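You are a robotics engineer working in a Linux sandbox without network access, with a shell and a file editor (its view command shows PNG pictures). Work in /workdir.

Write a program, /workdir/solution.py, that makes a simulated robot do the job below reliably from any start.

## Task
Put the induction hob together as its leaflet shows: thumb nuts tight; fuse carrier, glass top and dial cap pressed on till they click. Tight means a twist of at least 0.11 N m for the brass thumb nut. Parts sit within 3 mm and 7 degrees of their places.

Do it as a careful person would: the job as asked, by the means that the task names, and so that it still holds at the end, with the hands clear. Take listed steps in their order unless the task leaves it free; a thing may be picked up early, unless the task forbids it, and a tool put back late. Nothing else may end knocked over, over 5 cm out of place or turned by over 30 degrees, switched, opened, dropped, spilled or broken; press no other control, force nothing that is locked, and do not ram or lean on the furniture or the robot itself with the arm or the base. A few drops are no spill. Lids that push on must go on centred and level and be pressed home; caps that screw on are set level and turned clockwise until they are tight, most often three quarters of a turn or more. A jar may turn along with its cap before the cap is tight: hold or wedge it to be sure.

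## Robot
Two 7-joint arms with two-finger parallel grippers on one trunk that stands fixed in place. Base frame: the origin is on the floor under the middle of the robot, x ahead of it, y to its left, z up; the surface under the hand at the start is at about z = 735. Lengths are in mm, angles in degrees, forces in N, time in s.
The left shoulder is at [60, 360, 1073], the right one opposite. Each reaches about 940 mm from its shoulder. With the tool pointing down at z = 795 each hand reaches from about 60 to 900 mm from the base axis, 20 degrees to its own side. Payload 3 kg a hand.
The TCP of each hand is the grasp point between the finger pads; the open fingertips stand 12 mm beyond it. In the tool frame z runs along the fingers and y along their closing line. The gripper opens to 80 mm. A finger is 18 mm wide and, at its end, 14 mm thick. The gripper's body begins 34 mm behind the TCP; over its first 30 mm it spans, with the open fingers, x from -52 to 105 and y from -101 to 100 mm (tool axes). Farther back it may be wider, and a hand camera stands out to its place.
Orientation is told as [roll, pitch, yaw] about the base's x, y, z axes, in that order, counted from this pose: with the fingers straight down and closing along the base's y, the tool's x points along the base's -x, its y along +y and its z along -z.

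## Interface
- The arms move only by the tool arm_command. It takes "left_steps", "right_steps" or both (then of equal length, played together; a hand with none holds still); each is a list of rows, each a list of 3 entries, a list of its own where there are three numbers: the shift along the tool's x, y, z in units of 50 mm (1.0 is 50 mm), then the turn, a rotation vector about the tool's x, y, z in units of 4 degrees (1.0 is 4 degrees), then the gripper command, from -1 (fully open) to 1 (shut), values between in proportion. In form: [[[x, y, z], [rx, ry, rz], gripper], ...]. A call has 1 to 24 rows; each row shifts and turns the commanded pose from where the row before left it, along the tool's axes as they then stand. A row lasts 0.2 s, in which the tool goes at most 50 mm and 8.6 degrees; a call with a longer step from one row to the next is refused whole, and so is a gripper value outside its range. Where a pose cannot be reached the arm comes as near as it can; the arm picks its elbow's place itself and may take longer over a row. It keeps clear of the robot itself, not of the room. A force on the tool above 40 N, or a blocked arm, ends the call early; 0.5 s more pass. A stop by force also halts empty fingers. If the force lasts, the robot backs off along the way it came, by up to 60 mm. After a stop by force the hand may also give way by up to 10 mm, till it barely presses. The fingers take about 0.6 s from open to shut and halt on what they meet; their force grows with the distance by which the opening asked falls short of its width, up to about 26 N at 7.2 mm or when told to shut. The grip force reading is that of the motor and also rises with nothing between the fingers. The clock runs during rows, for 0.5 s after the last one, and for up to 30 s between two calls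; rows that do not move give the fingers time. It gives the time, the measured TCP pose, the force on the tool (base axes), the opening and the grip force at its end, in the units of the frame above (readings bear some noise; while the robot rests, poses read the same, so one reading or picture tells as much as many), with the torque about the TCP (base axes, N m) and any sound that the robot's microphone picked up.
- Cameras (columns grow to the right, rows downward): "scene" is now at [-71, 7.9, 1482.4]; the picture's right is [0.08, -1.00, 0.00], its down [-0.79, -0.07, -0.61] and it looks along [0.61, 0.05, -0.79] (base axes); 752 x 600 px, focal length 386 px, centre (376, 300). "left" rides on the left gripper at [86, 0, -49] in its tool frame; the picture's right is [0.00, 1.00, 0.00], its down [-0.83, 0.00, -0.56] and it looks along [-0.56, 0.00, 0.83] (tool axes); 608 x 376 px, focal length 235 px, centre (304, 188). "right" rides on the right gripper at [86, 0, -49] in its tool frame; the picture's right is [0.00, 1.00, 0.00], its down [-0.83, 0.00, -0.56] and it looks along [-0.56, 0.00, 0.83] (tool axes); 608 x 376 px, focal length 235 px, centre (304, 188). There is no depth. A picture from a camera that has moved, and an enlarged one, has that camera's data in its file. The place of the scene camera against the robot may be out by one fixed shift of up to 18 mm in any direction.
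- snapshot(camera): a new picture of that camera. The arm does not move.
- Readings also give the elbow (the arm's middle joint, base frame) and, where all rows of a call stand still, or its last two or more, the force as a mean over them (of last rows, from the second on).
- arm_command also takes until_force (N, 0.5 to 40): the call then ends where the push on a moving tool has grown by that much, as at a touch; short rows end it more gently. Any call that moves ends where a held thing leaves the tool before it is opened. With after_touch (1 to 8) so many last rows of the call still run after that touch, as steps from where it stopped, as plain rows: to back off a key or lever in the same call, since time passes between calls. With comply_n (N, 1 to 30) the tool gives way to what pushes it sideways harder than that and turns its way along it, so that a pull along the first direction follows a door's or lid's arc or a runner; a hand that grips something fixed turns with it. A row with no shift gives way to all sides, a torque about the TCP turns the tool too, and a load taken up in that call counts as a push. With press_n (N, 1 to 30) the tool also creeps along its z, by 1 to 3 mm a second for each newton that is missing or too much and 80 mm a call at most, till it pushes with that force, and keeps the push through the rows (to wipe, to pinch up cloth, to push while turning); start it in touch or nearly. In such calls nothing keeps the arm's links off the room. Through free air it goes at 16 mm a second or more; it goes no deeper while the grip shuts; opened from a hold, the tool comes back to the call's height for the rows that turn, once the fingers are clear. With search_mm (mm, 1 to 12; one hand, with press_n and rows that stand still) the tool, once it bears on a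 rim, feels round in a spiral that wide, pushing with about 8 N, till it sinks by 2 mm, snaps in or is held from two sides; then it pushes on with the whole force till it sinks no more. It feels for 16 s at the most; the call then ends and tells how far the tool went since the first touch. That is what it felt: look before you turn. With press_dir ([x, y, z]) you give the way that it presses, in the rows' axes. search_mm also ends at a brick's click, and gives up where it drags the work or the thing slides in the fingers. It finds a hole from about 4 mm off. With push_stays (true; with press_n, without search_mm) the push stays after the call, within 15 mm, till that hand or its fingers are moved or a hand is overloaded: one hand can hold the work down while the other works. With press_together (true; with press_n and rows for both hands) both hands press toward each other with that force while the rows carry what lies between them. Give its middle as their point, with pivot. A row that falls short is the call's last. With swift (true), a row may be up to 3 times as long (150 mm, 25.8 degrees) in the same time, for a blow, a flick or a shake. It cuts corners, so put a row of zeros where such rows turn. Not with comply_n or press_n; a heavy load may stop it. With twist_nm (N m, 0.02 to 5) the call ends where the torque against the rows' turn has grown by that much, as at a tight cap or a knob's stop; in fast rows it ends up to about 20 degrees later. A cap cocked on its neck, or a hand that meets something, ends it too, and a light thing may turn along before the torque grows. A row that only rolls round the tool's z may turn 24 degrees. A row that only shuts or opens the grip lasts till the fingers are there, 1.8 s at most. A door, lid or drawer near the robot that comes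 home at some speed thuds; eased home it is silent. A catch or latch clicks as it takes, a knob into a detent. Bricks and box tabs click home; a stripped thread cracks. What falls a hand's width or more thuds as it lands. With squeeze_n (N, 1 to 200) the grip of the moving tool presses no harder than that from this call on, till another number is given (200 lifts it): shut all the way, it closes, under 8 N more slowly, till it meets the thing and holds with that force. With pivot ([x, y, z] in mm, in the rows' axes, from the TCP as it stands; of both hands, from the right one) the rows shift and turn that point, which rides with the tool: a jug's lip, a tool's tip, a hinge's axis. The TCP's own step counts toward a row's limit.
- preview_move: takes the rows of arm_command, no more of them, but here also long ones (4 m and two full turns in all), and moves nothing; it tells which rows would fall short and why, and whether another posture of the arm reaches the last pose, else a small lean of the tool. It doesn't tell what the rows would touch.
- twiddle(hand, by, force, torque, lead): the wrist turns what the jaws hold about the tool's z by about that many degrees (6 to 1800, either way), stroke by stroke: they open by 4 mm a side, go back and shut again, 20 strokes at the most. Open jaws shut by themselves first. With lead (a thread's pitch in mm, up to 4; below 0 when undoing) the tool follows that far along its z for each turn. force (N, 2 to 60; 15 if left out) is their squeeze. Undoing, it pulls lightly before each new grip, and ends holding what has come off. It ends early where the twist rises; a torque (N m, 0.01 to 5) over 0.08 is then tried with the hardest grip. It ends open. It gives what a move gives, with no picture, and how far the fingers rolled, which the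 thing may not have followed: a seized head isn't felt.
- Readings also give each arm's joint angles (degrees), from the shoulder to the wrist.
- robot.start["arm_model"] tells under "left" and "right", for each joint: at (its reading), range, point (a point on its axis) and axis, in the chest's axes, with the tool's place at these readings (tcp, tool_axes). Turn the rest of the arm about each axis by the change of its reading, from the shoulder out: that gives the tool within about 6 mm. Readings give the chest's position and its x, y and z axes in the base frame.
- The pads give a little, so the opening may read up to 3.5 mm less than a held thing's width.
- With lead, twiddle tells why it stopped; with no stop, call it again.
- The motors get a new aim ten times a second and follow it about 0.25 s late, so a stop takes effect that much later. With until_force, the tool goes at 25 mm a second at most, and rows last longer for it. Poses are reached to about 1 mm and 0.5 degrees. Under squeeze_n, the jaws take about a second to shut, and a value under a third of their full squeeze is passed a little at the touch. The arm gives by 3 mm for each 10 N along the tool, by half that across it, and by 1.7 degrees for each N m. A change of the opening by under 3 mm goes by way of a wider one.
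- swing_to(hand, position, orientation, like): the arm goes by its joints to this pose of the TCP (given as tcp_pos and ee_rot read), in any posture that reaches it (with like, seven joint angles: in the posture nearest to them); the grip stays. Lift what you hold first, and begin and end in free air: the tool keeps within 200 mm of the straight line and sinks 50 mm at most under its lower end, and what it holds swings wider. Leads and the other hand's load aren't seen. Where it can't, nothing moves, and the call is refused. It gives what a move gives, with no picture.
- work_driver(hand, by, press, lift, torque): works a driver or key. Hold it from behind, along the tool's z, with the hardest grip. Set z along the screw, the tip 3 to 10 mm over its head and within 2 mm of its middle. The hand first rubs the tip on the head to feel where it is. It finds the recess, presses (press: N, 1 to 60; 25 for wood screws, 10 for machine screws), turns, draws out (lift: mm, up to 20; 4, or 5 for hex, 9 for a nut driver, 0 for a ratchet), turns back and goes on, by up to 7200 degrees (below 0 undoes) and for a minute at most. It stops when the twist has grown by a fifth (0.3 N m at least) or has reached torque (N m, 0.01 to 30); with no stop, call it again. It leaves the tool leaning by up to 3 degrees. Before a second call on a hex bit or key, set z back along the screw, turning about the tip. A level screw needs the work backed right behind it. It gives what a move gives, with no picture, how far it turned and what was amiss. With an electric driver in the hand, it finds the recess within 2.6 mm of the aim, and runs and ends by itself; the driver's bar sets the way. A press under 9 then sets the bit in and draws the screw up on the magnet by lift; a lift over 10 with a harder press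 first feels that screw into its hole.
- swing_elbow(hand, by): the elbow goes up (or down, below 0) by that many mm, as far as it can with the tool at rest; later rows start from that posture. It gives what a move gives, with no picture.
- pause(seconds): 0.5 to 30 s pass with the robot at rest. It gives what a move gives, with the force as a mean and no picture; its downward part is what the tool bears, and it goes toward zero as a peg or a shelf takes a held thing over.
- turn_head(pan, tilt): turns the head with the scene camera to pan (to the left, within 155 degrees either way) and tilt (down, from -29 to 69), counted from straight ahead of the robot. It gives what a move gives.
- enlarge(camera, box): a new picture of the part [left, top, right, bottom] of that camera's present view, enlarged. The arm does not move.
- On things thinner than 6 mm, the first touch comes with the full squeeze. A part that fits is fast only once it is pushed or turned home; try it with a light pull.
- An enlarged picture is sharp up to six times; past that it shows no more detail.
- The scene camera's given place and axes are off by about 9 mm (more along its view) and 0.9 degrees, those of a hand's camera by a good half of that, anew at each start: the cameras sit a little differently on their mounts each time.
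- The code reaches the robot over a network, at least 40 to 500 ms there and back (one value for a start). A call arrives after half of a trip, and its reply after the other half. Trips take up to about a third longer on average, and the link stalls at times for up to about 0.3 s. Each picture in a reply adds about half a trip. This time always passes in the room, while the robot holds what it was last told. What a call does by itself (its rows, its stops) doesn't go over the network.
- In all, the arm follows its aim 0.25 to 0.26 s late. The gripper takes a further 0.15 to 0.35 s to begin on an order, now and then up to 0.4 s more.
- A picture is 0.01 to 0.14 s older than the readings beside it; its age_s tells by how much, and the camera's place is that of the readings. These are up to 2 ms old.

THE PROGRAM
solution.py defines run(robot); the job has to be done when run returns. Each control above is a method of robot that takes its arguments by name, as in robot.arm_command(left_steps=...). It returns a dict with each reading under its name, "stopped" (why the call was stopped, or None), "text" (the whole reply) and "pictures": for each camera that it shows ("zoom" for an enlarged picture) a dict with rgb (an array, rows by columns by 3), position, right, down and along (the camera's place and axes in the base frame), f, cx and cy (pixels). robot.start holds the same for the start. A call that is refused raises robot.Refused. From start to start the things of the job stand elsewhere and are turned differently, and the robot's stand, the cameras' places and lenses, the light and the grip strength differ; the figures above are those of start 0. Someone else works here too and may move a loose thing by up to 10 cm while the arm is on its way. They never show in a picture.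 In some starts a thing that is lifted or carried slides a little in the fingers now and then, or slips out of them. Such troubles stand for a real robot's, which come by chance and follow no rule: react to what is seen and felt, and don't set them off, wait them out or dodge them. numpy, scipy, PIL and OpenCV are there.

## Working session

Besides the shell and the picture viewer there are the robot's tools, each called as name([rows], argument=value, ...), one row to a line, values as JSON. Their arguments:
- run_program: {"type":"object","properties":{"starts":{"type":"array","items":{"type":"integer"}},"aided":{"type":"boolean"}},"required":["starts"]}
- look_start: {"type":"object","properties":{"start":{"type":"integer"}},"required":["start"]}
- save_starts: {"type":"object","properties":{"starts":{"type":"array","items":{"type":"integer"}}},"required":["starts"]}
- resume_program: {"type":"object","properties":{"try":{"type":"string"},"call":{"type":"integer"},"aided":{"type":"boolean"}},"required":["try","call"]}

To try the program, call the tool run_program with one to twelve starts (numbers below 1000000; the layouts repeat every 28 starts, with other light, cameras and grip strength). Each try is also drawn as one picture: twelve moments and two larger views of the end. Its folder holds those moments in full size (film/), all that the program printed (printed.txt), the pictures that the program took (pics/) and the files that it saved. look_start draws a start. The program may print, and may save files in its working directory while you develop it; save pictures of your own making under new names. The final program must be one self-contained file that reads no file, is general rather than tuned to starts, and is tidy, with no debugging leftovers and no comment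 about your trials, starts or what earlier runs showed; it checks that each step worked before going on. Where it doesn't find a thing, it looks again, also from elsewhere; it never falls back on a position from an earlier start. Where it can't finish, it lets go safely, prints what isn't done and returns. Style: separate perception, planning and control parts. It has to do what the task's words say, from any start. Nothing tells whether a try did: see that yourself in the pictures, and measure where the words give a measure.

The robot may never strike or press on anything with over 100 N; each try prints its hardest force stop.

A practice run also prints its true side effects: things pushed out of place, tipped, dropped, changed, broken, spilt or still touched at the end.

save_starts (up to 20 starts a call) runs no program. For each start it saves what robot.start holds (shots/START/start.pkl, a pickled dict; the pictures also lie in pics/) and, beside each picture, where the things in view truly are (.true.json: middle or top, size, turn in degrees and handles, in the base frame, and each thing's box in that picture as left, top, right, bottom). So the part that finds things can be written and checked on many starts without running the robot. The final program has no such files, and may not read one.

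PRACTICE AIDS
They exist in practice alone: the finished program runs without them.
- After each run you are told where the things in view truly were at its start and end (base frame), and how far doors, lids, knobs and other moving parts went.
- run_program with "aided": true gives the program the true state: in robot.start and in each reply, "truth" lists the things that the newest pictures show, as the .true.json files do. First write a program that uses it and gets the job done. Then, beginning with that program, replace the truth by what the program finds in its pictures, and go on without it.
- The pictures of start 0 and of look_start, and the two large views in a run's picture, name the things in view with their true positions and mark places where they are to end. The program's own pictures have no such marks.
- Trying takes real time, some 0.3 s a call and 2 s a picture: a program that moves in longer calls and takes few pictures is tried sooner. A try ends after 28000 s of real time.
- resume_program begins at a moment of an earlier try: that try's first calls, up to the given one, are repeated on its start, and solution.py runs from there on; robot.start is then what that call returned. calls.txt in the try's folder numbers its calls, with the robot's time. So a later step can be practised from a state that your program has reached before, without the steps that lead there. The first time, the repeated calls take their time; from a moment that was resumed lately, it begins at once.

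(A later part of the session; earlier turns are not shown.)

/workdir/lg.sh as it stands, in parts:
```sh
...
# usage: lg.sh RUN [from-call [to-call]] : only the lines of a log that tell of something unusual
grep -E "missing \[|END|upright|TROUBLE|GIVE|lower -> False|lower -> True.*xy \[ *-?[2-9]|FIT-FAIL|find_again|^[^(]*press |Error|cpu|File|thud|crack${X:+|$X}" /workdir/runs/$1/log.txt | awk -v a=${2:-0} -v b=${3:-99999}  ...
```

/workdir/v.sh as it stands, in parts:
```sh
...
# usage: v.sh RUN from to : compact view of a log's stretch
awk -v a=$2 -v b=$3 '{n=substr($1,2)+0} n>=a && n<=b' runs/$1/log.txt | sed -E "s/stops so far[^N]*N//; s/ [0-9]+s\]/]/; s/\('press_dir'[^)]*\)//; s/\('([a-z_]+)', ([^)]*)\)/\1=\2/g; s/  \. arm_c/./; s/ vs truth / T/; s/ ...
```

run_program(starts=[40,43,45,46,47,48,49,50,51,52], aided=true)

```text
start 40: the program ran to its end; ended at 1493 s after 764 calls; force stops 0; side effects: none; picture: runs/025_start40/film.png
truly, at the start (base frame, mm): hob base middle [709.0, 314.0, 761.0], turned -136.0 degrees; hob fan rotor middle [778.0, 59.0, 743.0], turned -141.0 degrees; hob fan bracket middle [598.0, 422.0, 741.0], turned 39.0 degrees; air guide middle [780.0, -63.0, 748.0], turned 49.0 degrees; hob main board middle [654.0, -159.0, 746.0], turned -135.0 degrees; hob heat sink middle [709.0, -37.0, 750.0], turned 51.0 degrees; mains inlet middle [320.0, 100.0, 745.0], turned -164.0 degrees; vent grille middle [800.0, -246.0, 747.0], turned 6.0 degrees; hob coil middle [912.0, 182.0, 744.0], turned -140.0 degrees; heat sensor middle [844.0, -4.0, 743.0], turned -138.0 degrees; green key board middle [694.0, -225.0, 752.0], turned -43.0 degrees; display module middle [709.0, -349.0, 744.0], turned 130.0 degrees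; red fuse carrier middle [524.0, -155.0, 744.0], turned 77.0 degrees; brass thumb nut middle [252.0, 88.0, 741.0], turned -152.0 degrees; brass thumb nut middle [435.0, 239.0, 741.0], turned 116.0 degrees; brass thumb nut middle [473.0, 288.0, 741.0], turned -40.0 degrees
truly, at the end (base frame, mm): hob base middle [679.0, 338.0, 761.0], turned -138.0 degrees; hob fan rotor middle [622.0, 334.0, 751.0], turned -174.0 degrees; hob fan bracket middle [622.0, 334.0, 766.0], turned -138.0 degrees; air guide middle [735.0, 377.0, 755.0], turned -138.0 degrees; hob main board middle [758.0, 325.0, 758.0], turned -138.0 degrees; hob heat sink middle [723.0, 310.0, 757.0], turned 42.0 degrees; mains inlet middle [693.0, 217.0, 761.0], turned -138.0 degrees; vent grille middle [750.0, 475.0, 759.0], turned 42.0 degrees; hob coil middle [695.0, 367.0, 781.0], turned -138.0 degrees; heat sensor middle [699.0, 357.0, 789.0], turned 57.0 degrees; green key board middle [588.0, 257.0, 796.0], turned -138.0 degrees; display module middle [608.0, 235.0, 784.0], turned -138.0 degrees; red fuse carrier middle [803.0, 335.0, 759.0], turned -138.0 degrees; brass thumb nut middle [618.0, 400.0, 783.0], turned -121.0 degrees; brass thumb nut middle [768.0, 418.0, 783.0], turned 115.0 degrees; brass thumb nut middle [663.0, 272.0, 783.0], turned -17.0 degrees

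start 43: the program ran to its end; ended at 1892 s after 979 calls; force stops 0; side effects: none; picture: runs/025_start43/film.png
truly, at the start (base frame, mm): hob base middle [738.0, 310.0, 761.0], turned -134.0 degrees; hob fan rotor middle [767.0, 42.0, 743.0], turned -135.0 degrees; hob fan bracket middle [644.0, 432.0, 741.0], turned -138.0 degrees; air guide middle [846.0, -244.0, 748.0], turned -23.0 degrees; hob main board middle [655.0, -151.0, 746.0], turned -134.0 degrees; hob heat sink middle [677.0, -16.0, 753.0], turned -135.0 degrees; mains inlet middle [488.0, 284.0, 745.0], turned 170.0 degrees; vent grille middle [545.0, -204.0, 747.0], turned 32.0 degrees; hob coil middle [888.0, 155.0, 744.0], turned -135.0 degrees; heat sensor middle [381.0, -56.0, 743.0], turned -111.0 degrees; green key board middle [711.0, -216.0, 752.0], turned -45.0 degrees; display module middle [744.0, -74.0, 744.0], turned -91.0 degrees; red fuse carrier middle [889.0, -181.0, 744.0], turned -77.0 degrees; brass thumb nut middle [556.0, 330.0, 741.0], turned -93.0 degrees; brass thumb nut middle [357.0, 125.0, 741.0], turned -104.0 degrees; hob glass top middle [511.0, 58.0, 778.0], turned -135.0 degrees
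truly, at the end (base frame, mm): hob base middle [730.0, 355.0, 761.0], turned -151.0 degrees; red fuse carrier middle [889.0, -181.0, 744.0], turned -77.0 degrees; hob glass top middle [730.0, 355.0, 788.0], turned -152.0 degrees; hob dial cap middle [604.0, 335.0, 811.0], turned -103.0 degrees

start 45: the program ran to its end; ended at 558 s after 328 calls; force stops 0; side effects: hob guide is still touched; picture: runs/025_start45/film.png
truly, at the start (base frame, mm): hob base middle [697.0, 343.0, 761.0], turned -132.0 degrees; hob fan rotor middle [707.0, 66.0, 743.0], turned -127.0 degrees; hob fan bracket middle [561.0, 425.0, 741.0], turned -135.0 degrees; air guide middle [786.0, 19.0, 748.0], turned 63.0 degrees; hob main board middle [629.0, -144.0, 746.0], turned 61.0 degrees; hob heat sink middle [826.0, -201.0, 749.0], turned 172.0 degrees; mains inlet middle [386.0, 248.0, 745.0], turned 28.0 degrees; vent grille middle [524.0, -205.0, 747.0], turned -133.0 degrees; hob coil middle [869.0, 203.0, 744.0], turned -137.0 degrees; heat sensor middle [539.0, -71.0, 744.0], turned -139.0 degrees; green key board middle [734.0, -267.0, 752.0], turned -125.0 degrees; display module middle [580.0, -35.0, 748.0], turned -139.0 degrees; red fuse carrier middle [746.0, -79.0, 744.0], turned -172.0 degrees; brass thumb nut middle [460.0, 331.0, 741.0], turned 166.0 degrees; brass thumb nut middle [327.0, 208.0, 741.0], turned -136.0 degrees; hob glass top middle [451.0, 93.0, 778.0], turned -137.0 degrees
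truly, at the end (base frame, mm): hob base middle [449.0, 81.0, 820.0], turned -139.0 degrees; hob fan rotor middle [707.0, 66.0, 743.0], turned -127.0 degrees; hob fan bracket middle [561.0, 425.0, 741.0], turned -135.0 degrees; air guide middle [505.0, 119.0, 927.0], turned -138.0 degrees; hob main board middle [629.0, -144.0, 746.0], turned 61.0 degrees; hob heat sink middle [826.0, -201.0, 749.0], turned 172.0 degrees; mains inlet middle [386.0, 248.0, 745.0], turned 28.0 degrees; vent grille middle [524.0, -205.0, 747.0], turned -133.0 degrees; heat sensor middle [539.0, -71.0, 744.0], turned -139.0 degrees; green key board middle [734.0, -267.0, 752.0], turned -125.0 degrees; display module middle [580.0, -35.0, 748.0], turned -139.0 degrees; red fuse carrier middle [746.0, -79.0, 744.0], turned -172.0 degrees; brass thumb nut middle [460.0, 331.0, 741.0], turned 166.0 degrees; brass thumb nut middle [327.0, 208.0, 741.0], turned -136.0 degrees; brass thumb nut middle [726.0, -161.0, 741.0], turned -103.0 degrees; hob glass top middle [451.0, 92.0, 778.0], turned -137.0 degrees

start 46: the program ran to its end; ended at 1598 s after 843 calls; force stops 2, the hardest at 41 N; side effects: none; picture: runs/025_start46/film.png
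truly, at the start (base frame, mm): hob base middle [739.0, 389.0, 761.0], turned -135.0 degrees; hob fan rotor middle [837.0, -64.0, 743.0], turned -139.0 degrees; hob fan bracket middle [616.0, 468.0, 741.0], turned -134.0 degrees; air guide middle [793.0, 127.0, 748.0], turned -173.0 degrees; hob main board middle [656.0, -108.0, 746.0], turned -135.0 degrees; hob heat sink middle [762.0, -221.0, 749.0], turned 141.0 degrees; mains inlet middle [290.0, 167.0, 745.0], turned 129.0 degrees; vent grille middle [815.0, -191.0, 747.0], turned -165.0 degrees; hob coil middle [930.0, 253.0, 744.0], turned 50.0 degrees; green key board middle [705.0, -170.0, 752.0], turned -48.0 degrees; display module middle [537.0, -102.0, 744.0], turned 25.0 degrees; red fuse carrier middle [712.0, -293.0, 744.0], turned 174.0 degrees; brass thumb nut middle [497.0, 321.0, 741.0], turned 179.0 degrees; brass thumb nut middle [479.0, 369.0, 741.0], turned -79.0 degrees; brass thumb nut middle [398.0, 290.0, 741.0], turned -17.0 degrees; hob glass top middle [490.0, 108.0, 778.0], turned -133.0 degrees
truly, at the end (base frame, mm): hob base middle [769.0, 307.0, 761.0], turned -163.0 degrees; hob fan rotor middle [716.0, 327.0, 751.0], turned 41.0 degrees; hob fan bracket middle [716.0, 327.0, 766.0], turned 17.0 degrees; hob main board middle [836.0, 261.0, 758.0], turned -163.0 degrees; hob heat sink middle [799.0, 262.0, 757.0], turned 17.0 degrees; mains inlet middle [732.0, 190.0, 761.0], turned -163.0 degrees; vent grille middle [891.0, 402.0, 759.0], turned 17.0 degrees; hob coil middle [796.0, 325.0, 781.0], turned -163.0 degrees; heat sensor middle [796.0, 315.0, 789.0], turned -167.0 degrees; green key board middle [705.0, -170.0, 752.0], turned -48.0 degrees; display module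 middle [537.0, -102.0, 744.0], turned 25.0 degrees; brass thumb nut middle [749.0, 444.0, 741.0], turned 88.0 degrees; brass thumb nut middle [884.0, 342.0, 783.0], turned -46.0 degrees; brass thumb nut middle [728.0, 253.0, 783.0], turned 168.0 degrees; hob glass top middle [489.0, 105.0, 778.0], turned -134.0 degrees; hob dial cap middle [350.0, 195.0, 743.0], turned 126.0 degrees

start 47: the program ran to its end; ended at 2043 s after 1012 calls; force stops 1, the hardest at 40 N; side effects: none; picture: runs/025_start47/film.png
truly, at the start (base frame, mm): hob base middle [712.0, 288.0, 761.0], turned -133.0 degrees; hob fan rotor middle [753.0, 47.0, 743.0], turned 140.0 degrees; hob fan bracket middle [675.0, 479.0, 741.0], turned -138.0 degrees; air guide middle [776.0, -59.0, 748.0], turned -147.0 degrees; hob main board middle [654.0, -159.0, 746.0], turned -135.0 degrees; hob heat sink middle [671.0, -6.0, 753.0], turned -133.0 degrees; mains inlet middle [342.0, 119.0, 745.0], turned -18.0 degrees; vent grille middle [813.0, -105.0, 747.0], turned -55.0 degrees; hob coil middle [888.0, 155.0, 744.0], turned -135.0 degrees; heat sensor middle [879.0, -131.0, 743.0], turned -89.0 degrees; green key board middle [749.0, -253.0, 752.0], turned -73.0 degrees; display module middle [539.0, -205.0, 744.0], turned 89.0 degrees; red fuse carrier middle [480.0, -148.0, 744.0], turned 80.0 degrees; brass thumb nut middle [617.0, 406.0, 741.0], turned 126.0 degrees; brass thumb nut middle [398.0, -83.0, 741.0], turned 137.0 degrees; brass thumb nut middle [303.0, 59.0, 741.0], turned -33.0 degrees
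truly, at the end (base frame, mm): hob base middle [728.0, -196.0, 761.0], turned -134.0 degrees; hob glass top middle [728.0, -196.0, 788.0], turned -134.0 degrees; hob dial cap middle [615.0, -254.0, 811.0], turned 138.0 degrees

start 48: the program ran to its end; ended at 1396 s after 805 calls; force stops 0; side effects: none; picture: runs/025_start48/film.png
truly, at the start (base frame, mm): hob base middle [689.0, 343.0, 761.0], turned -135.0 degrees; hob fan rotor middle [826.0, 92.0, 743.0], turned -34.0 degrees; hob fan bracket middle [586.0, 457.0, 741.0], turned -139.0 degrees; air guide middle [728.0, 11.0, 748.0], turned -126.0 degrees; hob main board middle [615.0, -115.0, 746.0], turned -135.0 degrees; hob heat sink middle [739.0, 174.0, 749.0], turned -122.0 degrees; mains inlet middle [307.0, 147.0, 745.0], turned 130.0 degrees; vent grille middle [729.0, -117.0, 747.0], turned -51.0 degrees; hob coil middle [916.0, 248.0, 744.0], turned 39.0 degrees; heat sensor middle [793.0, -150.0, 743.0], turned 157.0 degrees; green key board middle [723.0, -252.0, 752.0], turned -152.0 degrees; display module middle [490.0, -122.0, 744.0], turned 30.0 degrees; red fuse carrier middle [786.0, -25.0, 744.0], turned -82.0 degrees; brass thumb nut middle [528.0, 383.0, 741.0], turned 28.0 degrees; brass thumb nut middle [482.0, 280.0, 741.0], turned 134.0 degrees; brass thumb nut middle [388.0, 260.0, 741.0], turned -60.0 degrees
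truly, at the end (base frame, mm): hob base middle [488.0, 35.0, 819.0], turned -149.0 degrees; hob fan rotor middle [431.0, 42.0, 810.0], turned 99.0 degrees; hob fan bracket middle [431.0, 42.0, 825.0], turned 31.0 degrees; air guide middle [550.0, 62.0, 813.0], turned -150.0 degrees; hob main board middle [563.0, 6.0, 814.0], turned -149.0 degrees; hob heat sink middle [526.0, -1.0, 814.0], turned -149.0 degrees; mains inlet middle [479.0, -87.0, 816.0], turned -149.0 degrees; vent grille middle [584.0, 155.0, 817.0], turned 31.0 degrees; hob coil middle [579.0, 90.0, 851.0], turned -93.0 degrees; heat sensor middle [742.0, 193.0, 743.0], turned 59.0 degrees; green key board middle [723.0, -252.0, 752.0], turned -152.0 degrees; display module middle [490.0, -122.0, 744.0], turned 30.0 degrees; red fuse carrier middle [609.0, 8.0, 814.0], turned -149.0 degrees; brass thumb nut middle [590.0, 345.0, 741.0], turned 28.0 degrees; brass thumb nut middle [630.0, -238.0, 741.0], turned -137.0 degrees; brass thumb nut middle [460.0, -27.0, 840.0], turned -31.0 degrees

start 49: the program ran to its end; ended at 1555 s after 801 calls; force stops 0; side effects: none; picture: runs/025_start49/film.png
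truly, at the start (base frame, mm): hob base middle [722.0, 298.0, 761.0], turned -132.0 degrees; hob fan rotor middle [767.0, 48.0, 743.0], turned -130.0 degrees; hob fan bracket middle [660.0, 458.0, 741.0], turned -142.0 degrees; air guide middle [836.0, -105.0, 748.0], turned 57.0 degrees; hob main board middle [644.0, -165.0, 746.0], turned -135.0 degrees; hob heat sink middle [750.0, -280.0, 749.0], turned 92.0 degrees; mains inlet middle [437.0, 231.0, 745.0], turned -109.0 degrees; vent grille middle [741.0, -79.0, 747.0], turned -97.0 degrees; hob coil middle [888.0, 155.0, 744.0], turned -135.0 degrees; heat sensor middle [408.0, 173.0, 743.0], turned -114.0 degrees; green key board middle [812.0, -216.0, 752.0], turned 47.0 degrees; display module middle [807.0, -45.0, 744.0], turned -113.0 degrees; red fuse carrier middle [645.0, -259.0, 744.0], turned -177.0 degrees; brass thumb nut middle [566.0, 382.0, 741.0], turned 10.0 degrees; brass thumb nut middle [481.0, 275.0, 741.0], turned -7.0 degrees; brass thumb nut middle [533.0, 323.0, 741.0], turned -52.0 degrees
truly, at the end (base frame, mm): hob base middle [740.0, -195.0, 761.0], turned -133.0 degrees; vent grille middle [799.0, -53.0, 759.0], turned 47.0 degrees; hob glass top middle [740.0, -195.0, 788.0], turned -133.0 degrees; hob dial cap middle [626.0, -255.0, 811.0], turned -147.0 degrees

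start 50: the program ran to its end; ended at 2323 s after 1206 calls; force stops 0; side effects: none; picture: runs/025_start50/film.png
truly, at the start (base frame, mm): hob base middle [737.0, 317.0, 761.0], turned -135.0 degrees; hob fan rotor middle [750.0, 31.0, 743.0], turned -139.0 degrees; hob fan bracket middle [644.0, 433.0, 741.0], turned -135.0 degrees; air guide middle [833.0, -212.0, 748.0], turned 52.0 degrees; hob main board middle [645.0, -188.0, 746.0], turned 47.0 degrees; hob heat sink middle [664.0, -28.0, 753.0], turned -134.0 degrees; mains inlet middle [338.0, 146.0, 745.0], turned -119.0 degrees; vent grille middle [832.0, -68.0, 747.0], turned 35.0 degrees; hob coil middle [900.0, 166.0, 744.0], turned -134.0 degrees; green key board middle [728.0, -323.0, 752.0], turned -140.0 degrees; display module middle [739.0, -116.0, 744.0], turned -76.0 degrees; red fuse carrier middle [819.0, -146.0, 744.0], turned 27.0 degrees; brass thumb nut middle [484.0, 219.0, 741.0], turned 134.0 degrees; brass thumb nut middle [549.0, 361.0, 741.0], turned -179.0 degrees; brass thumb nut middle [435.0, 226.0, 741.0], turned -5.0 degrees; hob glass top middle [492.0, 39.0, 778.0], turned -136.0 degrees
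truly, at the end (base frame, mm): hob base middle [726.0, -200.0, 761.0], turned -136.0 degrees; vent grille middle [790.0, -60.0, 759.0], turned -136.0 degrees; hob coil middle [674.0, 204.0, 744.0], turned 151.0 degrees; heat sensor middle [770.0, 103.0, 744.0], turned -43.0 degrees; hob glass top middle [726.0, -200.0, 788.0], turned -136.0 degrees; hob dial cap middle [610.0, -254.0, 811.0], turned -91.0 degrees

start 51: the program ran to its end; ended at 2049 s after 1048 calls; force stops 0; side effects: none; picture: runs/025_start51/film.png
truly, at the start (base frame, mm): hob base middle [725.0, 378.0, 761.0], turned -135.0 degrees; hob fan rotor middle [767.0, 181.0, 743.0], turned -137.0 degrees; hob fan bracket middle [651.0, 506.0, 741.0], turned -136.0 degrees; air guide middle [799.0, -59.0, 748.0], turned 118.0 degrees; hob main board middle [661.0, -78.0, 746.0], turned -135.0 degrees; hob heat sink middle [676.0, 50.0, 753.0], turned -136.0 degrees; mains inlet middle [336.0, 200.0, 745.0], turned -10.0 degrees; vent grille middle [824.0, 94.0, 747.0], turned 20.0 degrees; hob coil middle [923.0, 266.0, 744.0], turned 42.0 degrees; green key board middle [725.0, -181.0, 752.0], turned -26.0 degrees; display module middle [747.0, 83.0, 744.0], turned -90.0 degrees; red fuse carrier middle [522.0, -103.0, 744.0], turned -43.0 degrees; brass thumb nut middle [474.0, 304.0, 741.0], turned -39.0 degrees; brass thumb nut middle [377.0, 269.0, 741.0], turned 150.0 degrees; hob glass top middle [489.0, 116.0, 778.0], turned -134.0 degrees; hob dial cap middle [560.0, 434.0, 743.0], turned 148.0 degrees
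truly, at the end (base frame, mm): hob base middle [732.0, -129.0, 761.0], turned -133.0 degrees; hob glass top middle [732.0, -129.0, 788.0], turned -134.0 degrees; hob dial cap middle [619.0, -188.0, 811.0], turned 134.0 degrees

start 52: the program ran to its end; ended at 2142 s after 975 calls; force stops 0; side effects: none; picture: runs/025_start52/film.png
truly, at the start (base frame, mm): hob base middle [725.0, 308.0, 761.0], turned -135.0 degrees; hob fan rotor middle [738.0, 48.0, 743.0], turned -136.0 degrees; hob fan bracket middle [611.0, 414.0, 741.0], turned -138.0 degrees; air guide middle [781.0, -96.0, 748.0], turned -139.0 degrees; hob main board middle [654.0, -159.0, 746.0], turned -135.0 degrees; hob heat sink middle [657.0, -25.0, 753.0], turned -139.0 degrees; vent grille middle [847.0, -58.0, 747.0], turned -136.0 degrees; hob coil middle [909.0, 168.0, 744.0], turned -127.0 degrees; heat sensor middle [823.0, -130.0, 743.0], turned 43.0 degrees; green key board middle [790.0, -256.0, 752.0], turned -59.0 degrees; display module middle [776.0, -21.0, 744.0], turned 121.0 degrees; red fuse carrier middle [716.0, -237.0, 744.0], turned 19.0 degrees; brass thumb nut middle [280.0, 76.0, 741.0], turned -159.0 degrees; brass thumb nut middle [495.0, 261.0, 741.0], turned -115.0 degrees; brass thumb nut middle [507.0, 319.0, 741.0], turned 33.0 degrees; hob glass top middle [475.0, 51.0, 778.0], turned -137.0 degrees
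truly, at the end (base frame, mm): hob base middle [658.0, 291.0, 761.0], turned -49.0 degrees; hob glass top middle [658.0, 291.0, 788.0], turned -49.0 degrees; hob dial cap middle [706.0, 172.0, 811.0], turned -24.0 degrees
```

```bash
cd /workdir; for s in 40 43 45 46 47 48 49 50 51 52; do echo "== $s"; grep -E "END|TROUBLE|GIVE|Error|missing \['" runs/025_start$s/log.txt | sed -E 's/ [0-9]+s\]/]/; s/(<module>|run):[0-9]+ //g; s/([a-z]):[0-9]+/\1/g' | cut -c1-130 | head -24; done
```

```text
== 40
[117] TROUBLE the inlet is not where it was @ clear_away put_aside set_down confirm
[205] TROUBLE the rotor is not where it was @ seat fetch take grasp
[748] TROUBLE the hands were stopped with the base @ lower_base lay carry
[762] TROUBLE the base is not where it was @ lower_base lay take confirm
TypeError: can't multiply sequence by non-int of type 'numpy.bool'
== 43
[104] missing ['sensor', 'nut'] table 734.9912494585666 734.9302549192222 ['-1.8 1.4 3.3 -0.2 -0.3 -0.3', '-0.6 -4.1 -4.5 0.2 -0.1
[273] TROUBLE the right hand does not get to its goal @ put_aside take grasp feel fail
[274] TROUBLE there is no free place for the fuse @ clear_round_glass clear_crowded clear_away put_aside
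[425] TROUBLE there is no free place for the fuse @ mount seat fetch put_aside
[426] TROUBLE there is no free place for the fuse @ mount seat fetch put_aside
[426] TROUBLE there is no free place for the fuse @ mount seat fetch put_aside
[426] GIVE UP g fuse
[582] TROUBLE the coil is not where it was @ seat bring travel play check_load
[979] END undone ['fuse']
== 45
[100] missing ['grille', 'nut', 'cap'] table 735.0549438083211 734.9125534100447 ['-3.1 2.0 -2.4 0.0 -0.0 -0.1', '-2.6 2.3 -5.2 -0
[326] TROUBLE the guide has slid in the fingers @ mount seat line_up
[327] TROUBLE there is no free place for the guide @ mount seat fetch put_aside
[328] TROUBLE there is no free place for the guide @ mount seat fetch put_aside
[328] GIVE UP g guide
[328] TROUBLE there is no free place for the guide @ _run_module_as_main _run_code empty_hands put_aside
    step=job.next_step(); log('GIVE UP',step[0].__name__,step[1:] and step[1].kind); job.back_off(); job.empty_hands()
== 46
[96] missing ['sensor'] table 735.0178973299294 734.9261328303952 ['-4.1 5.0 10.4 -0.4 0.3 0.5', '1.6 2.4 -5.9 -0.2 -0.5 -0.3'] cp
[487] TROUBLE the inlet is not where it was @ mount seat fetch take confirm
[693] TROUBLE the nut is not where it was @ mount tighten
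[727] TROUBLE the nut is not where it was @ bring travel move play check_load
[778] TROUBLE the nut is not where it was @ fetch set_upright take confirm
[778] GIVE UP g nut
[800] TROUBLE the left hand does not get to its goal @ put_aside set_down descend move fail
[829] TROUBLE the base is not where it was @ mount seat line_up see_parent follow
TypeError: can't multiply sequence by non-int of type 'numpy.bool'
== 47
[89] missing ['nut'] table 735.0227485704885 734.957329109526 ['-2.9 -4.7 3.4 0.4 -0.2 -0.4', '-2.6 -2.0 6.6 0.2 -0.2 0.1'] cpu 32
[139] TROUBLE there is no free place for the fuse @ clear_round_glass clear_crowded clear_away put_aside
[179] TROUBLE there is no free place for the fuse @ clear_round_glass clear_crowded clear_away put_aside
[1012] END undone []
== 48
[81] TROUBLE there is no free place for the nut @ clear_round_glass clear_crowded clear_away put_aside
[475] TROUBLE the coil is not where it was @ seat bring travel play check_load
[541] TROUBLE the coil is not to be found @ _run_code find_again
[607] TROUBLE the coil is not to be found @ _run_code find_again
[607] GIVE UP g coil
[619] TROUBLE the sensor is not where it was @ set_down bring travel play check_load
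[662] TROUBLE the coil is not where it was @ mount seat line_up see_parent
[732] TROUBLE the coil is not to be found @ _run_code find_again
[732] GIVE UP g sensor
[791] TROUBLE the base is not where it was @ mount seat line_up see_parent follow
TypeError: can't multiply sequence by non-int of type 'numpy.bool'
== 49
[201] TROUBLE the main board is not where it was @ seat bring travel play check_load
[544] TROUBLE the nut is not where it was @ mount tighten
[560] TROUBLE the nut has fallen over and can't be set upright @ mount seat fetch set_upright
[560] TROUBLE the nut has fallen over and can't be set upright @ mount seat fetch set_upright
[560] GIVE UP g nut
[615] TROUBLE the key board is not where it was @ seat bring travel play check_load
[801] END undone ['nut']
== 50
[104] missing ['sensor'] table 735.043923772502 734.9448344106328 ['-5.2 -0.7 -2.0 -0.1 0.1 -0.5', '4.4 1.5 -2.6 0.3 -0.4 0.2'] cp
[104] TROUBLE there is no free place for the nut @ clear_round_glass clear_crowded clear_away put_aside
[213] TROUBLE the sensor is not where it was @ clear_away put_aside take confirm
[574] TROUBLE the grille has slid in the fingers @ mount seat lower line_up
[713] TROUBLE the coil is not where it was @ seat bring travel play check_load
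[759] TROUBLE the coil is not to be found @ _run_code find_again
[796] TROUBLE the coil is not to be found @ _run_code find_again
[796] GIVE UP g coil
[812] TROUBLE the coil is not where it was @ mount seat line_up see_parent
[827] TROUBLE the sensor is not where it was @ empty_hands put_aside set_down confirm
[871] TROUBLE the coil is not to be found @ _run_code find_again
[871] GIVE UP g sensor
[1206] END undone ['coil', 'sensor']
== 51
[88] missing ['nut'] table 735.0270646845993 734.9209476551295 ['-0.1 1.9 -11.3 0.1 0.6 0.7', '-0.7 1.0 3.1 -0.6 0.8 -0.3'] cpu 31
[141] TROUBLE there is no free place for the sensor @ clear_round_glass clear_crowded clear_away put_aside
[173] TROUBLE there is no free place for the sensor @ clear_round_glass clear_crowded clear_away put_aside
[240] TROUBLE the sensor is not where it was @ clear_away put_aside take grasp
[490] TROUBLE the fuse is not where it was @ seat bring travel play check_load
[666] TROUBLE the coil is not where it was @ set_down bring travel play check_load
[1048] END undone []
== 52
[86] missing ['inlet'] table 735.0365593702155 734.8915955363498 ['-1.7 3.0 11.1 -0.4 -0.2 0.4', '1.6 -3.7 -4.9 -0.0 0.0 0.0'] cpu
[513] TROUBLE the inlet is not where it was @ seat fetch take grasp
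[975] END undone []
```

```bash
cd /workdir && tail -12 runs/025_start40/log.txt | cut -c1-200; cat src/l_look.py
```

```text
         ~~~~~~~^^
  File "solution.py", line 2795, in run
    self.finder.find_again(lost[-1].body, lost[-1].near)
    ~~~~~~~~~~~~~~~~~~~~~~^^^^^^^^^^^^^^^^^^^^^^^^^^^^^^
  File "solution.py", line 3034, in g
    r=f(*a,**k)
  File "solution.py", line 2255, in find_again
    known, large = scene.without(body, *[scene.first("glass")] * on_glass), body.shape.radius > 100
                                        ~~~~~~~~~~~~~~~~~~~~~~~^~~~~~~~~~
TypeError: can't multiply sequence by non-int of type 'numpy.bool'

[764 1493s] cpu 109.203670744


# ======================================================================================
# Control: looking with the hands' cameras
# ======================================================================================

class Crew:
    """The two hands and what they know. One hand works at a time, while the other waits aside."""
    TABLE_HEIGHT, TALLEST = 735.0, 280.0

    def __init__(self, robot):
        self.link = Link(robot)
        self.hands = [Hand(self.link, side) for side in ("left", "right")]
        self.reaches = [hand.reach for hand in self.hands]
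        self.scene = Scene(find_table([Picture(robot.start["pictures"]["scene"], Mount())], self.TABLE_HEIGHT))
        self.scene.bodies += [Body("column", pose_of(reach.shoulder - 360 * UP)) for reach in self.reaches]
        self.surveyed = False
        self._relief = None, None

    def relief(self, *without):
        bodies = self.scene.without(*without, *(hand.load for hand in self.hands if hand.load))
        state = [self.surveyed, self.scene.table, *(np.round(b.pose[:3] * (100, 100, 100, 2)).tobytes() for b in bodies)]
        if state != self._relief[0]:
            self._relief = state, Relief(self.scene.table, bodies, 0 if self.surveyed else self.TALLEST)
        return self._relief[1]

    def park(self, hand):
        sign = hand.reach.sign
        aside = hand.reach.from_polar((550, -12 * sign, self.TABLE_HEIGHT + 600, 0, 0, 33 * sign))
        if distance(hand.tool, aside) > 40:
            hand.asked = 80.0
            hand.travel(aside, self.relief())
        if hand.wound:
            with contextlib.suppress(Trouble):
                hand.swing(aside, hand.reach.solve(aside), self.relief())

    def use(self, reach):
        """The hand of that arm, once the other one is out of its way."""
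        for hand in self.hands:
            if hand.reach is not reach:
                self.park(hand)
        hand = self.hands[self.reaches.index(reach)]
        if hand.wound and not hand.load:
            self.park(hand)
        return hand

    def view(self, point, far, hands=None, **options):
        """Brings the hand that can do it best to look at a point; None if neither can."""
        for _ in range(3):
            plans = [(plan_view(hand.reach, point, far, self.relief(), hand.tool, **options), hand) for hand in hands or self.hands]
            plans = [(plan.cost + hand.reach.span(point) / 400, plan.tool, hand) for plan, hand in plans if plan]
            if not plans:
                break
            _, tool, hand = min(plans, key=lambda plan: plan[0])
            self.use(hand.reach).asked = 80.0
            try:
                hand.travel(tool, self.relief())
                return hand
            except Trouble:
                hand.reach.barred.append(tool)
        return None


class Finder:
    """Looks for the things that are missing or have been moved."""

    def __init__(self, crew):
        self.crew, self.scene = crew, crew.scene

    def overview(self, **options):
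        """Pictures of the whole table from high above."""
        crew, points, pictures = self.crew, [], []
        for point in self.scene.table.grid(330):
            reach = min(crew.reaches, key=lambda arm: arm.span(point))
            point = point - max(0.0, reach.span(point) - 800) * unit((point - reach.shoulder) * (1, 1, 0))
            if all(np.linalg.norm(point - other) > 130 for _, other in points):
                points.append((crew.reaches.index(reach), point))
        for side, point in sorted(points, key=lambda item: (item[0], item[1][0])):
            hand = crew.view(point, 400, [crew.hands[side]], **options)
            if hand:
                pictures.append(hand.snapshot())
        return pictures

    def search(self, pictures):
        """Adds the missing parts that the pictures show, with a close look at the small and the doubtful ones."""
        scene = self.scene
        evidences = [Evidence(picture, scene.table) for picture in pictures]
        merits = recognise(scene.missing(), evidences, scene.bodies, scene.floor, least=0.2)
        sure = [body for body in merits if merits[body] > 0.55 and body.shape.radius > 38]
        scene.bodies += sure
        spots = [body.centre for body in merits if body not in sure]
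        spots += [apply(body.pose, (x, 0, 16)) for body in scene.bodies if body.kind == "rack" for x in (0, -55, 55)]
        inspected = []
        for spot in (spots + odd_spots(evidences, scene.table, scene.bodies))[:22]:
            if scene.missing() and not scene.explains(spot) and all(np.linalg.norm(spot - other) > 25 for other in inspected):
                inspected.append(spot)
                scene.bodies += self.inspect(spot, scene.missing(), scene.bodies)

    def inspect(self, spot, kinds, known, far=190, about=60, sought=None, again=True):
        """The things of these kinds that a close look at a spot shows; one at the picture's edge gets a look of its own.

        A thing that is sought after it was lost may lie in any way.
        """
        hand = self.crew.view(spot, far)
        if hand is None:
            return []
        picture, floor = hand.pictures(spot[None], about)[-1], functools.partial(self.scene.floor, body=sought)
        ways = tumbles if sought and sought.shape.radius < 80 else attitudes
        found = recognise(kinds, [Evidence(picture, self.scene.table)], known, floor, ways, 0.35)
        whole = [body for body in found if picture.shows(body.cloud).mean() > (0.9 if again else 0.6)]
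        for body in found:
            if again and body not in whole:
                others = self.inspect(body.centre, [body.kind], known + whole, far, about, sought, False)
                whole += [other for other in others if np.linalg.norm(other.centre - body.centre) < body.shape.radius + 10]
        return whole

    def confirm(self, body, pictures):
        """Fits a thing at rest anew, before it is touched."""
        scene = self.scene
        if tipped(body.pose) and scene.refit(body, pictures, LYING, least=0.75):
            return
        if not scene.refit(body, pictures, scene.belief(body), (6, 3, 1.5, 0.7, 0.4), 0.58, scene.variants(body)):
            raise Lost(body)
        if scene.ground(body):
            scene.refit(body, pictures, NUDGED)

    def follow(self, carrier, pictures):
        """Fits the base, or the glass on it, anew if the pictures show it; it may have been nudged."""
        scene, before = self.scene, carrier.pose
        borne, pose = scene.trial(carrier, before, pictures, NUDGED)
        if borne > 0.7 and distance(pose, before) < 0.8:
            scene.move(carrier, pose)
        elif borne:
            starts = [shifted(before, 12 * heading(angle)) for angle in range(0, 360, 90) if borne < 0.55]
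            if not scene.refit(carrier, pictures, NUDGED, (10, 5, 2.5, 1.2, 0.5), max(borne - 0.02, 0.42), starts):
                if borne < 0.5:
                    raise Lost(scene.first("base"))
                scene.move(carrier, pose)

    def find_again(self, body, near):
        """Looks for a thing, with all that rides on it, in ever wider circles."""
        scene, kind = self.scene, body.kind
        scene.parents.pop(body, None)
        on_glass = kind == "base" and scene.floor(near, body) > scene.table.z + 40
        known, large = scene.without(body, *[scene.first("glass")] * on_glass), body.shape.radius > 100
        if len(scene.family(body)) > 1:
            kind, SHAPES["assembly"] = "assembly", scene.whole(body)

        def looks():
            middle = np.array([*near[:2], scene.floor(near, body) + 10])
            yield middle, 340 if large else 240, 200
            yield from ((middle + 85 * heading(a), 300 if large else 210, 110) for a in (45, 135, 225, 315))
            evidences = [Evidence(picture, scene.table) for picture in self.overview()]
            likely = recognise([kind], evidences, known, functools.partial(scene.floor, body=body), least=0.2)
            spots = [other.centre for other in likely] + odd_spots(evidences, scene.table, known)
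            yield from ((spot, 190 + body.shape.radius, 60 + body.shape.radius) for spot in spots[:10])

        for spot, far, about in looks():
            found = self.inspect(spot, [kind], known, far, about, body)
            if found:
                scene.move(body, found[0].pose)
                scene.ground(body)
                return
        raise Trouble(f"the {body.kind} is not to be found")


class Survey:
    """Finds the table and everything on it, and calibrates the hands' cameras on the way."""

    def __init__(self, crew):
        self.crew, self.pictures = crew, []

    def run(self):
        crew, scene = self.crew, self.crew.scene
        for hand in crew.hands:
            picture = hand.snapshot()
            calibrate_on_fingers(hand.enlarge(picture, picture.screens[0].cloud))
        self.pictures = Finder(crew).overview(lowest=scene.table.z + crew.TALLEST + 45)
        scene.table = find_table(self.pictures, scene.table.z, scene.table)
        evidences = [Evidence(picture, scene.table) for picture in self.pictures]
        for kind, height in (("glass", SHAPES["rest"].high[2]), ("base", 0)):
            found = recognise([kind], evidences, scene.bodies, lambda _: scene.table.z + height, least=0.15)
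            if not found:
                raise Trouble(f"the {kind} is not to be seen")
            scene.bodies += found
        for evidence in evidences:
            evidence.explain(scene.bodies)
        leaflet = find_leaflet(evidences, scene.table)
        if leaflet:
            fit({leaflet: LYING}, self.pictures, scene.bodies, (6, 3, 1.5))
            scene.bodies.append(leaflet)
        crew.surveyed = True
        self.calibrate()
        scene.bodies.append(Body("rest", raised(scene.first("glass").pose, -SHAPES["rest"].high[2])))
        scene.bodies += recognise(["coil", "main board", "key board", "rack"], evidences, scene.bodies, scene.floor)
        Finder(crew).search(self.pictures[:len(evidences)])

    def calibrate(self):
        """Each hand looks at the glass from several sides; that fixes its camera's mount and the table's height."""
        crew, scene = self.crew, self.crew.scene
        glass, base = scene.first("glass"), scene.first("base")
        for hand in crew.hands:
            for facing, far, along, slant in ((90, 290, 0, 14), (0, 200, 60, 0), (0, 270, 0, 42), (-90, 290, -60, 28), (-150, 220, 0, 0)):
                if crew.view(apply(glass.pose, (along, 0, 30)), far, [hand], facing=-hand.reach.sign * facing, slant=slant):
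                    self.pictures.append(hand.snapshot())
        calibrate_on_glass(glass, base, self.pictures, scene.bodies, [hand.mount for hand in crew.hands])
        scene.table.pose[2, 3] = glass.pose[2, 3] - SHAPES["rest"].high[2]
```

```bash
cd /workdir && cat src/k_hand.py src/e_scene.py
```

```text
# ======================================================================================
# Control: one hand's moves, grips and pictures
# ======================================================================================

class Trouble(Exception):
    """A step did not go as planned."""


class NoWay(Trouble):
    """No move could be planned."""


class Lost(Trouble):
    """A thing is not where it was thought to be; it is to be looked for near a pose."""

    def __init__(self, body, near=None):
        super().__init__(f"the {body.kind} is not where it was")
        self.body, self.near = body, apply(body.pose if near is None else near, body.shape.centre)


class Link:
    """Passes calls to the robot, and keeps its newest readings and the sounds that it heard."""

    def __init__(self, robot):
        self.robot, self.readings, self.sounds = robot, robot.start, []

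    def call(self, name, **arguments):
        try:
            reply = getattr(self.robot, name)(**arguments)
        except self.robot.Refused as refusal:
            raise Trouble(f"{name} was refused: {refusal}") from refusal
        if "left_tcp_pos" in reply:
            self.readings = reply
        self.sounds += [line for line in reply["text"].splitlines() if line.startswith("heard")]
        return reply

    def clicked(self):
        return any("click" in sound or "snap" in sound for sound in self.sounds)


def fell_short(reply):
    return "out of reach" in reply["text"]


def halted(reply):
    return bool(reply["stopped"]) or "leant on" in reply["text"]


class Hand:
    def __init__(self, link, side):
        self.link, self.side = link, side
        start = link.robot.start
        self.reach = Reach(side, start["arm_model"][side], start["chest position"])
        self.mount, self.biases = Mount(), []  # how far the tool's reading lies from where each picture puts the tool
        self.asked = 80.0
        self.load = self.grip = self.hold = None  # the body held, the grip on it, and its pose in the tool's frame

    def reading(self, name):
        return np.array(self.link.readings[f"{self.side}_{name}"], float)

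    @property
    def tool(self):
        rotation = Rotation.from_euler("xyz", self.reading("ee_rot"), degrees=True).as_matrix()
        return pose_of(self.reading("tcp_pos"), rotation @ TOOL_DOWN)

    @property
    def wound(self):
        """Whether the upper arm has twisted round into a posture from which little can be reached."""
        return abs(self.reading("joint angles")[2]) > 90

    @property
    def opening(self):
        return float(self.reading("gripper_width"))

    def height_over(self, goal):
        """How far the load is above a pose."""
        return (self.tool @ self.hold - goal)[2, 3]

    def spans(self, width):
        """Whether the shut fingers have something of that width between them."""
        return max(0.6, width - 4.5) < self.opening < width + 3

    def row(self, shift=(0, 0, 0), rotvec=(0, 0, 0)):
        return [[float(v) / 50 for v in shift], [float(np.degrees(v)) / 4 for v in rotvec], 1 - self.asked / 40]

    def rows(self, path, step=48.0, count=1):
        """Rows that lead from the present pose through the path; count is the least number for each leg."""
        rows, last = [], self.tool
        for goal in path:
            pieces = max(distance(last, goal) / step, angle_between(last, goal) / min(8.4, step / 2))
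            pieces, start = max(count, int(np.ceil(pieces))), last
            for share in np.arange(1, pieces + 1) / pieces:
                pose = blend(start, goal, share)
                change = inverse(last) @ pose
                rows.append(self.row(change[:3, 3], to_rotvec(change[:3, :3])))
                last = pose
        return rows

    def play(self, rows, **options):
        """Plays the rows, up to the first call that ends early, and gives the last reply."""
        for first in range(0, len(rows), 24):
            reply = self.link.call("arm_command", **{f"{self.side}_steps": rows[first:first + 24]}, **options)
            self.check_load()
            if halted(reply) or fell_short(reply):
                break
        return reply

    def check_load(self):
        if self.load and self.opening < max(0.6, self.grip.handle.width / 4):
            body, self.load = self.load, None
            raise Lost(body, self.tool @ self.hold)

    def fail(self, goal, why):
        """Gives a goal up; it is not planned for again, unless an empty arm only has to be unwound."""
        if self.load or not self.wound:
            self.reach.barred.append(goal)
        raise Trouble(f"the {self.side} hand {why}")

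    def move(self, *path, step=48.0):
        """Moves through free air."""
        reply = self.play(self.rows(path, step))
        if halted(reply) or (fell_short(reply) and distance(self.tool, path[-1]) > 2):
            self.fail(path[-1], "does not get to its goal")

    def feel(self, goal, step, force):
        """Moves till it meets that force; whether it did."""
        reply = self.play(self.rows([goal], step), until_force=force)
        if "leant on" in reply["text"] or (fell_short(reply) and distance(self.tool, goal) > 2):
            self.fail(goal, "does not get to its goal")
        return bool(reply["stopped"])

    def push(self, force, **options):
        """Presses straight down with that force."""
        down = self.tool[:3, :3].T @ -UP
        return self.play([self.row()] * 6, press_n=force, press_dir=down.tolist(), **options)

    def jaws(self, opening, **options):
        self.asked = float(np.clip(opening, 0, 80))
        self.play([self.row()], **options)

    def descend(self, goal, fine=0.3):
        """Comes down on the goal in steps, each of which corrects the last, and ends in line with it."""
        for height in (9, 3, 1.2, 0.5, 0):
            aim = raised(goal, height)
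            if self.tool[2, 3] > aim[2, 3] or height == 0:
                here = raised(self.tool, aim[2, 3] - self.tool[2, 3])
                self.move(blend(here, aim, 0.7 if distance(here, aim) < 1 else 1.0), step=20)
                if height < 2 and np.linalg.norm((self.tool - goal)[:2, 3]) < fine and angle_between(self.tool, goal) < fine:
                    return

    def rise(self, height, step=48.0):
        """Goes straight up, as far as the arm can."""
        self.play(self.rows([raised(self.tool, height)], step))

    def travel(self, goal, relief, points=None, level=False):
        """Goes to the goal over everything in between; points are those of the load, in the tool's frame."""
        own = [hand_points(round(opening))[::2] for opening in (self.opening, self.asked)]
        points = np.vstack(own if points is None else [*own, points])
        route = plan_route(self.reach, self.tool, self.reading("joint angles"), goal, points, relief, level)
        if route is None or (level and not route[2]):
            self.fail(goal, "finds no way to its goal")
        path, posture, smooth = route
        step, over = 30.0 if self.load else 48.0, path[max(0, len(path) - 2)]
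        if halted(self.play(self.rows(path[:-1] or path if smooth else path[:1], step))):
            self.fail(goal, "was stopped on its way")
        if distance(self.tool, over) > 12 or angle_between(self.tool, over) > 4:
            self.reach.barred.append(goal)
            if level:
                raise Trouble(f"the {self.side} arm can't keep its load level")
            self.swing(over, posture, relief)
            self.reach.barred.pop()
        if distance(self.tool, goal) > 4 or angle_between(self.tool, goal) > 2:
            self.move(goal, step=step)

    def swing(self, goal, posture, relief):
        """Goes by the joints, high above the table, where rows can't follow."""
        high = relief.table.z + 370
        over = raised(goal, max(0.0, high - goal[2, 3]))
        self.rise(max(0.0, high - self.tool[2, 3]))
        angles = Rotation.from_matrix(over[:3, :3] @ TOOL_DOWN).as_euler("xyz", degrees=True)
        self.link.call("swing_to", hand=self.side, position=over[:3, 3].tolist(), orientation=angles.tolist(),
                       like=(self.reach.solve(over) or posture).joints.tolist())
        self.check_load()

    def picture(self, data):
        picture, back = Picture(data, self.mount), inverse(CAMERA_IN_TOOL)
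        self.biases.append((self.tool - picture.stated @ back)[:3, 3])
        picture.stated = shifted(picture.stated, np.median(self.biases, axis=0))
        picture.screens = [Body("hand", picture.stated @ back, hand_shape(round(self.opening)))]
        return picture

    def snapshot(self):
        return self.picture(self.link.call("snapshot", camera=self.side)["pictures"][self.side])

    def enlarge(self, whole, points, most=5.0):
        """An enlarged picture of the part of the whole view that holds the points."""
        size = np.array(whole.rgb.shape[1::-1])
        pixels = np.clip(whole.project(points), 0, size)
        extent = np.ceil(size * np.clip(((np.ptp(pixels, axis=0) + 4) / size).max(), 1 / most, 1))
        corner = np.clip(np.round((pixels.min(0) + pixels.max(0) - extent) / 2), 0, size - extent)
        box_ = [int(v) for v in (*corner, *(corner + extent))]
        return self.picture(self.link.call("enlarge", camera=self.side, box=box_)["pictures"]["zoom"])

    def pictures(self, points, margin=8.0):
        """The whole view and, if the points take up little of it, an enlarged picture of them."""
        whole = self.snapshot()
        points = np.vstack([points + margin * heading(angle) for angle in range(0, 360, 90)])
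        extent = np.ptp(np.clip(whole.project(points), 0, whole.rgb.shape[1::-1]), axis=0)
        small = 0 < (extent / whole.rgb.shape[1::-1]).max() < 0.7
        return [whole, self.enlarge(whole, points)] if small else [whole]


class Scene:
    """What is known of the table and the things on it."""

    def __init__(self, table):
        self.table, self.bodies = table, []
        self.parents = {}  # for each part that has been put on: the thing that it rides on

    def first(self, kind):
        return next((body for body in self.bodies if body.kind == kind), None)

    def loose(self, *kinds):
        """The parts that have not been put on yet; of all kinds if none is given."""
        kinds = kinds or [seat.kind for seat in LEAFLET if seat.kind != "glass"]
        return [body for body in self.bodies if body.kind in kinds and body not in self.parents]

    def missing(self):
        """The kinds of the parts that have not been found."""
        kinds = ["base"] + [seat.kind for seat in LEAFLET]
        for body in self.bodies:
            if body.kind in kinds:
                kinds.remove(body.kind)
        return kinds

    def family(self, body):
        """A body and all that rides on it."""
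        children = [child for child, parent in self.parents.items() if parent is body]
        return [body] + [member for child in children for member in self.family(child)]

    def without(self, *bodies):
        gone = [member for body in bodies for member in self.family(body)]
        return [body for body in self.bodies if body not in gone]

    def move(self, body, pose):
        change = pose @ inverse(body.pose)
        for member in self.family(body):
            member.pose = squared(change @ member.pose)

    def floor(self, point, body=None):
        """The height at which a thing, or the given one, would stand at this point; pegs sink into the rack."""
        decks = {"rack": 3, "glass": 31, "base": 7, "main board": 2, "coil": 8, "key board": 2}
        heights, rest = [self.table.z], self.first("rest")
        if body and body.kind == "glass":
            return self.table.z + rest.shape.high[2] * (point is None or np.linalg.norm((point - rest.centre)[:2]) < 125)
        for other in self.without(body) if point is not None else ():
            deck = other.shape.bulk[0]
            if other.kind in decks and deck.gap(np.array([*apply(inverse(other.pose), point)[:2], deck.pose[2, 3]])) < 0:
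                heights.append(other.pose[2, 3] + decks[other.kind])
        return max(heights)

    def ground(self, body):
        """Sets a thing that is seen about level on the table, the rest or the glass exactly there; whether it is."""
        floor = self.floor(body.centre, body)
        level = tilt_of(body.pose) < (0.6 if body.kind == "glass" else 4) and abs(body.pose[2, 3] - floor) < 3.5
        if not level or (floor > self.table.z and body.kind not in ("base", "glass")):
            return False
        self.move(body, flat_pose(*body.pose[:2, 3], floor, yaw_of(body.pose)))
        return True

    def whole(self, body):
        """One shape for a body and all that rides on it."""
        return Shape([replace(solid, pose=inverse(body.pose) @ member.pose @ solid.pose)
                      for member in self.family(body) for solid in member.shape.solids], body.shape.step)

    def settle(self, body, floor):
        """Lets a thing that has been released fall into the nearest attitude in which it can rest."""
        up = unit(nearest_up(body.kind, body.pose)) if tipped(body.pose) else UP
        attitude = attitude_of(body.pose[:3, :3] @ up) @ body.pose[:3, :3]
        self.move(body, resting(body.kind, attitude, np.array([*body.centre[:2], floor]), 0))

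    def variants(self, body):
        """The other poses in which a thing at rest would look much the same."""
        poses = [body.pose @ change for change in lookalikes(body.kind)]
        if len(attitudes(body.kind)) > 1 and not tipped(body.pose):
            spot = np.array([*body.centre[:2], self.floor(body.centre, body)])
            poses += [resting(body.kind, attitude, spot, yaw_of(body.pose) + half) for attitude in attitudes(body.kind)
                      for half in ((0, 180) if attitude[2, 2] < 1 else (0,))]
        return poses

    def explains(self, point):
        """Whether a known thing is at this point; things may stand in the rack, though."""
        return any(body.shape.gap(apply(inverse(body.pose), point)) < 5 for body in self.bodies if body.kind != "rack")

    def belief(self, body, shift=20.0, turned=20.0):
        """How far a thing at rest may be from where it is thought to be."""
        tippy = len(attitudes(body.kind)) > 1 or tilt_of(body.pose) > 1
        height = 3.0 if tippy or body.pose[2, 3] > self.table.z + 1 else 0.3
        return Belief((shift, shift, height, *[4.0 if tippy else 0.1] * 2, turned))

    def trial(self, body, pose, pictures, belief, reaches=(3, 1.5, 0.7, 0.4)):
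        """Fits a body, starting from a pose: the share of its edges that are borne out, and the pose found."""
        trial = Body(body.kind, pose)
        result = fit({trial: belief}, pictures, [other for other in self.bodies if other is not body], reaches)[trial]
        return result.borne if result.seen > 0.04 else 0.0, trial.pose

    def refit(self, body, pictures, belief, reaches=(3, 1.5, 0.7, 0.4), least=0.42, starts=()):
        """Fits a body anew, also from other starts; it and its riders take the best pose if that is borne out."""
        borne, pose = self.trial(body, body.pose, pictures, belief, reaches)
        for start in starts:
            other = self.trial(body, start, pictures, belief, reaches)
            borne, pose = other if other[0] > borne + 0.02 else (borne, pose)
        if borne > least:
            self.move(body, pose)
            body.borne = borne
        return borne > least
```

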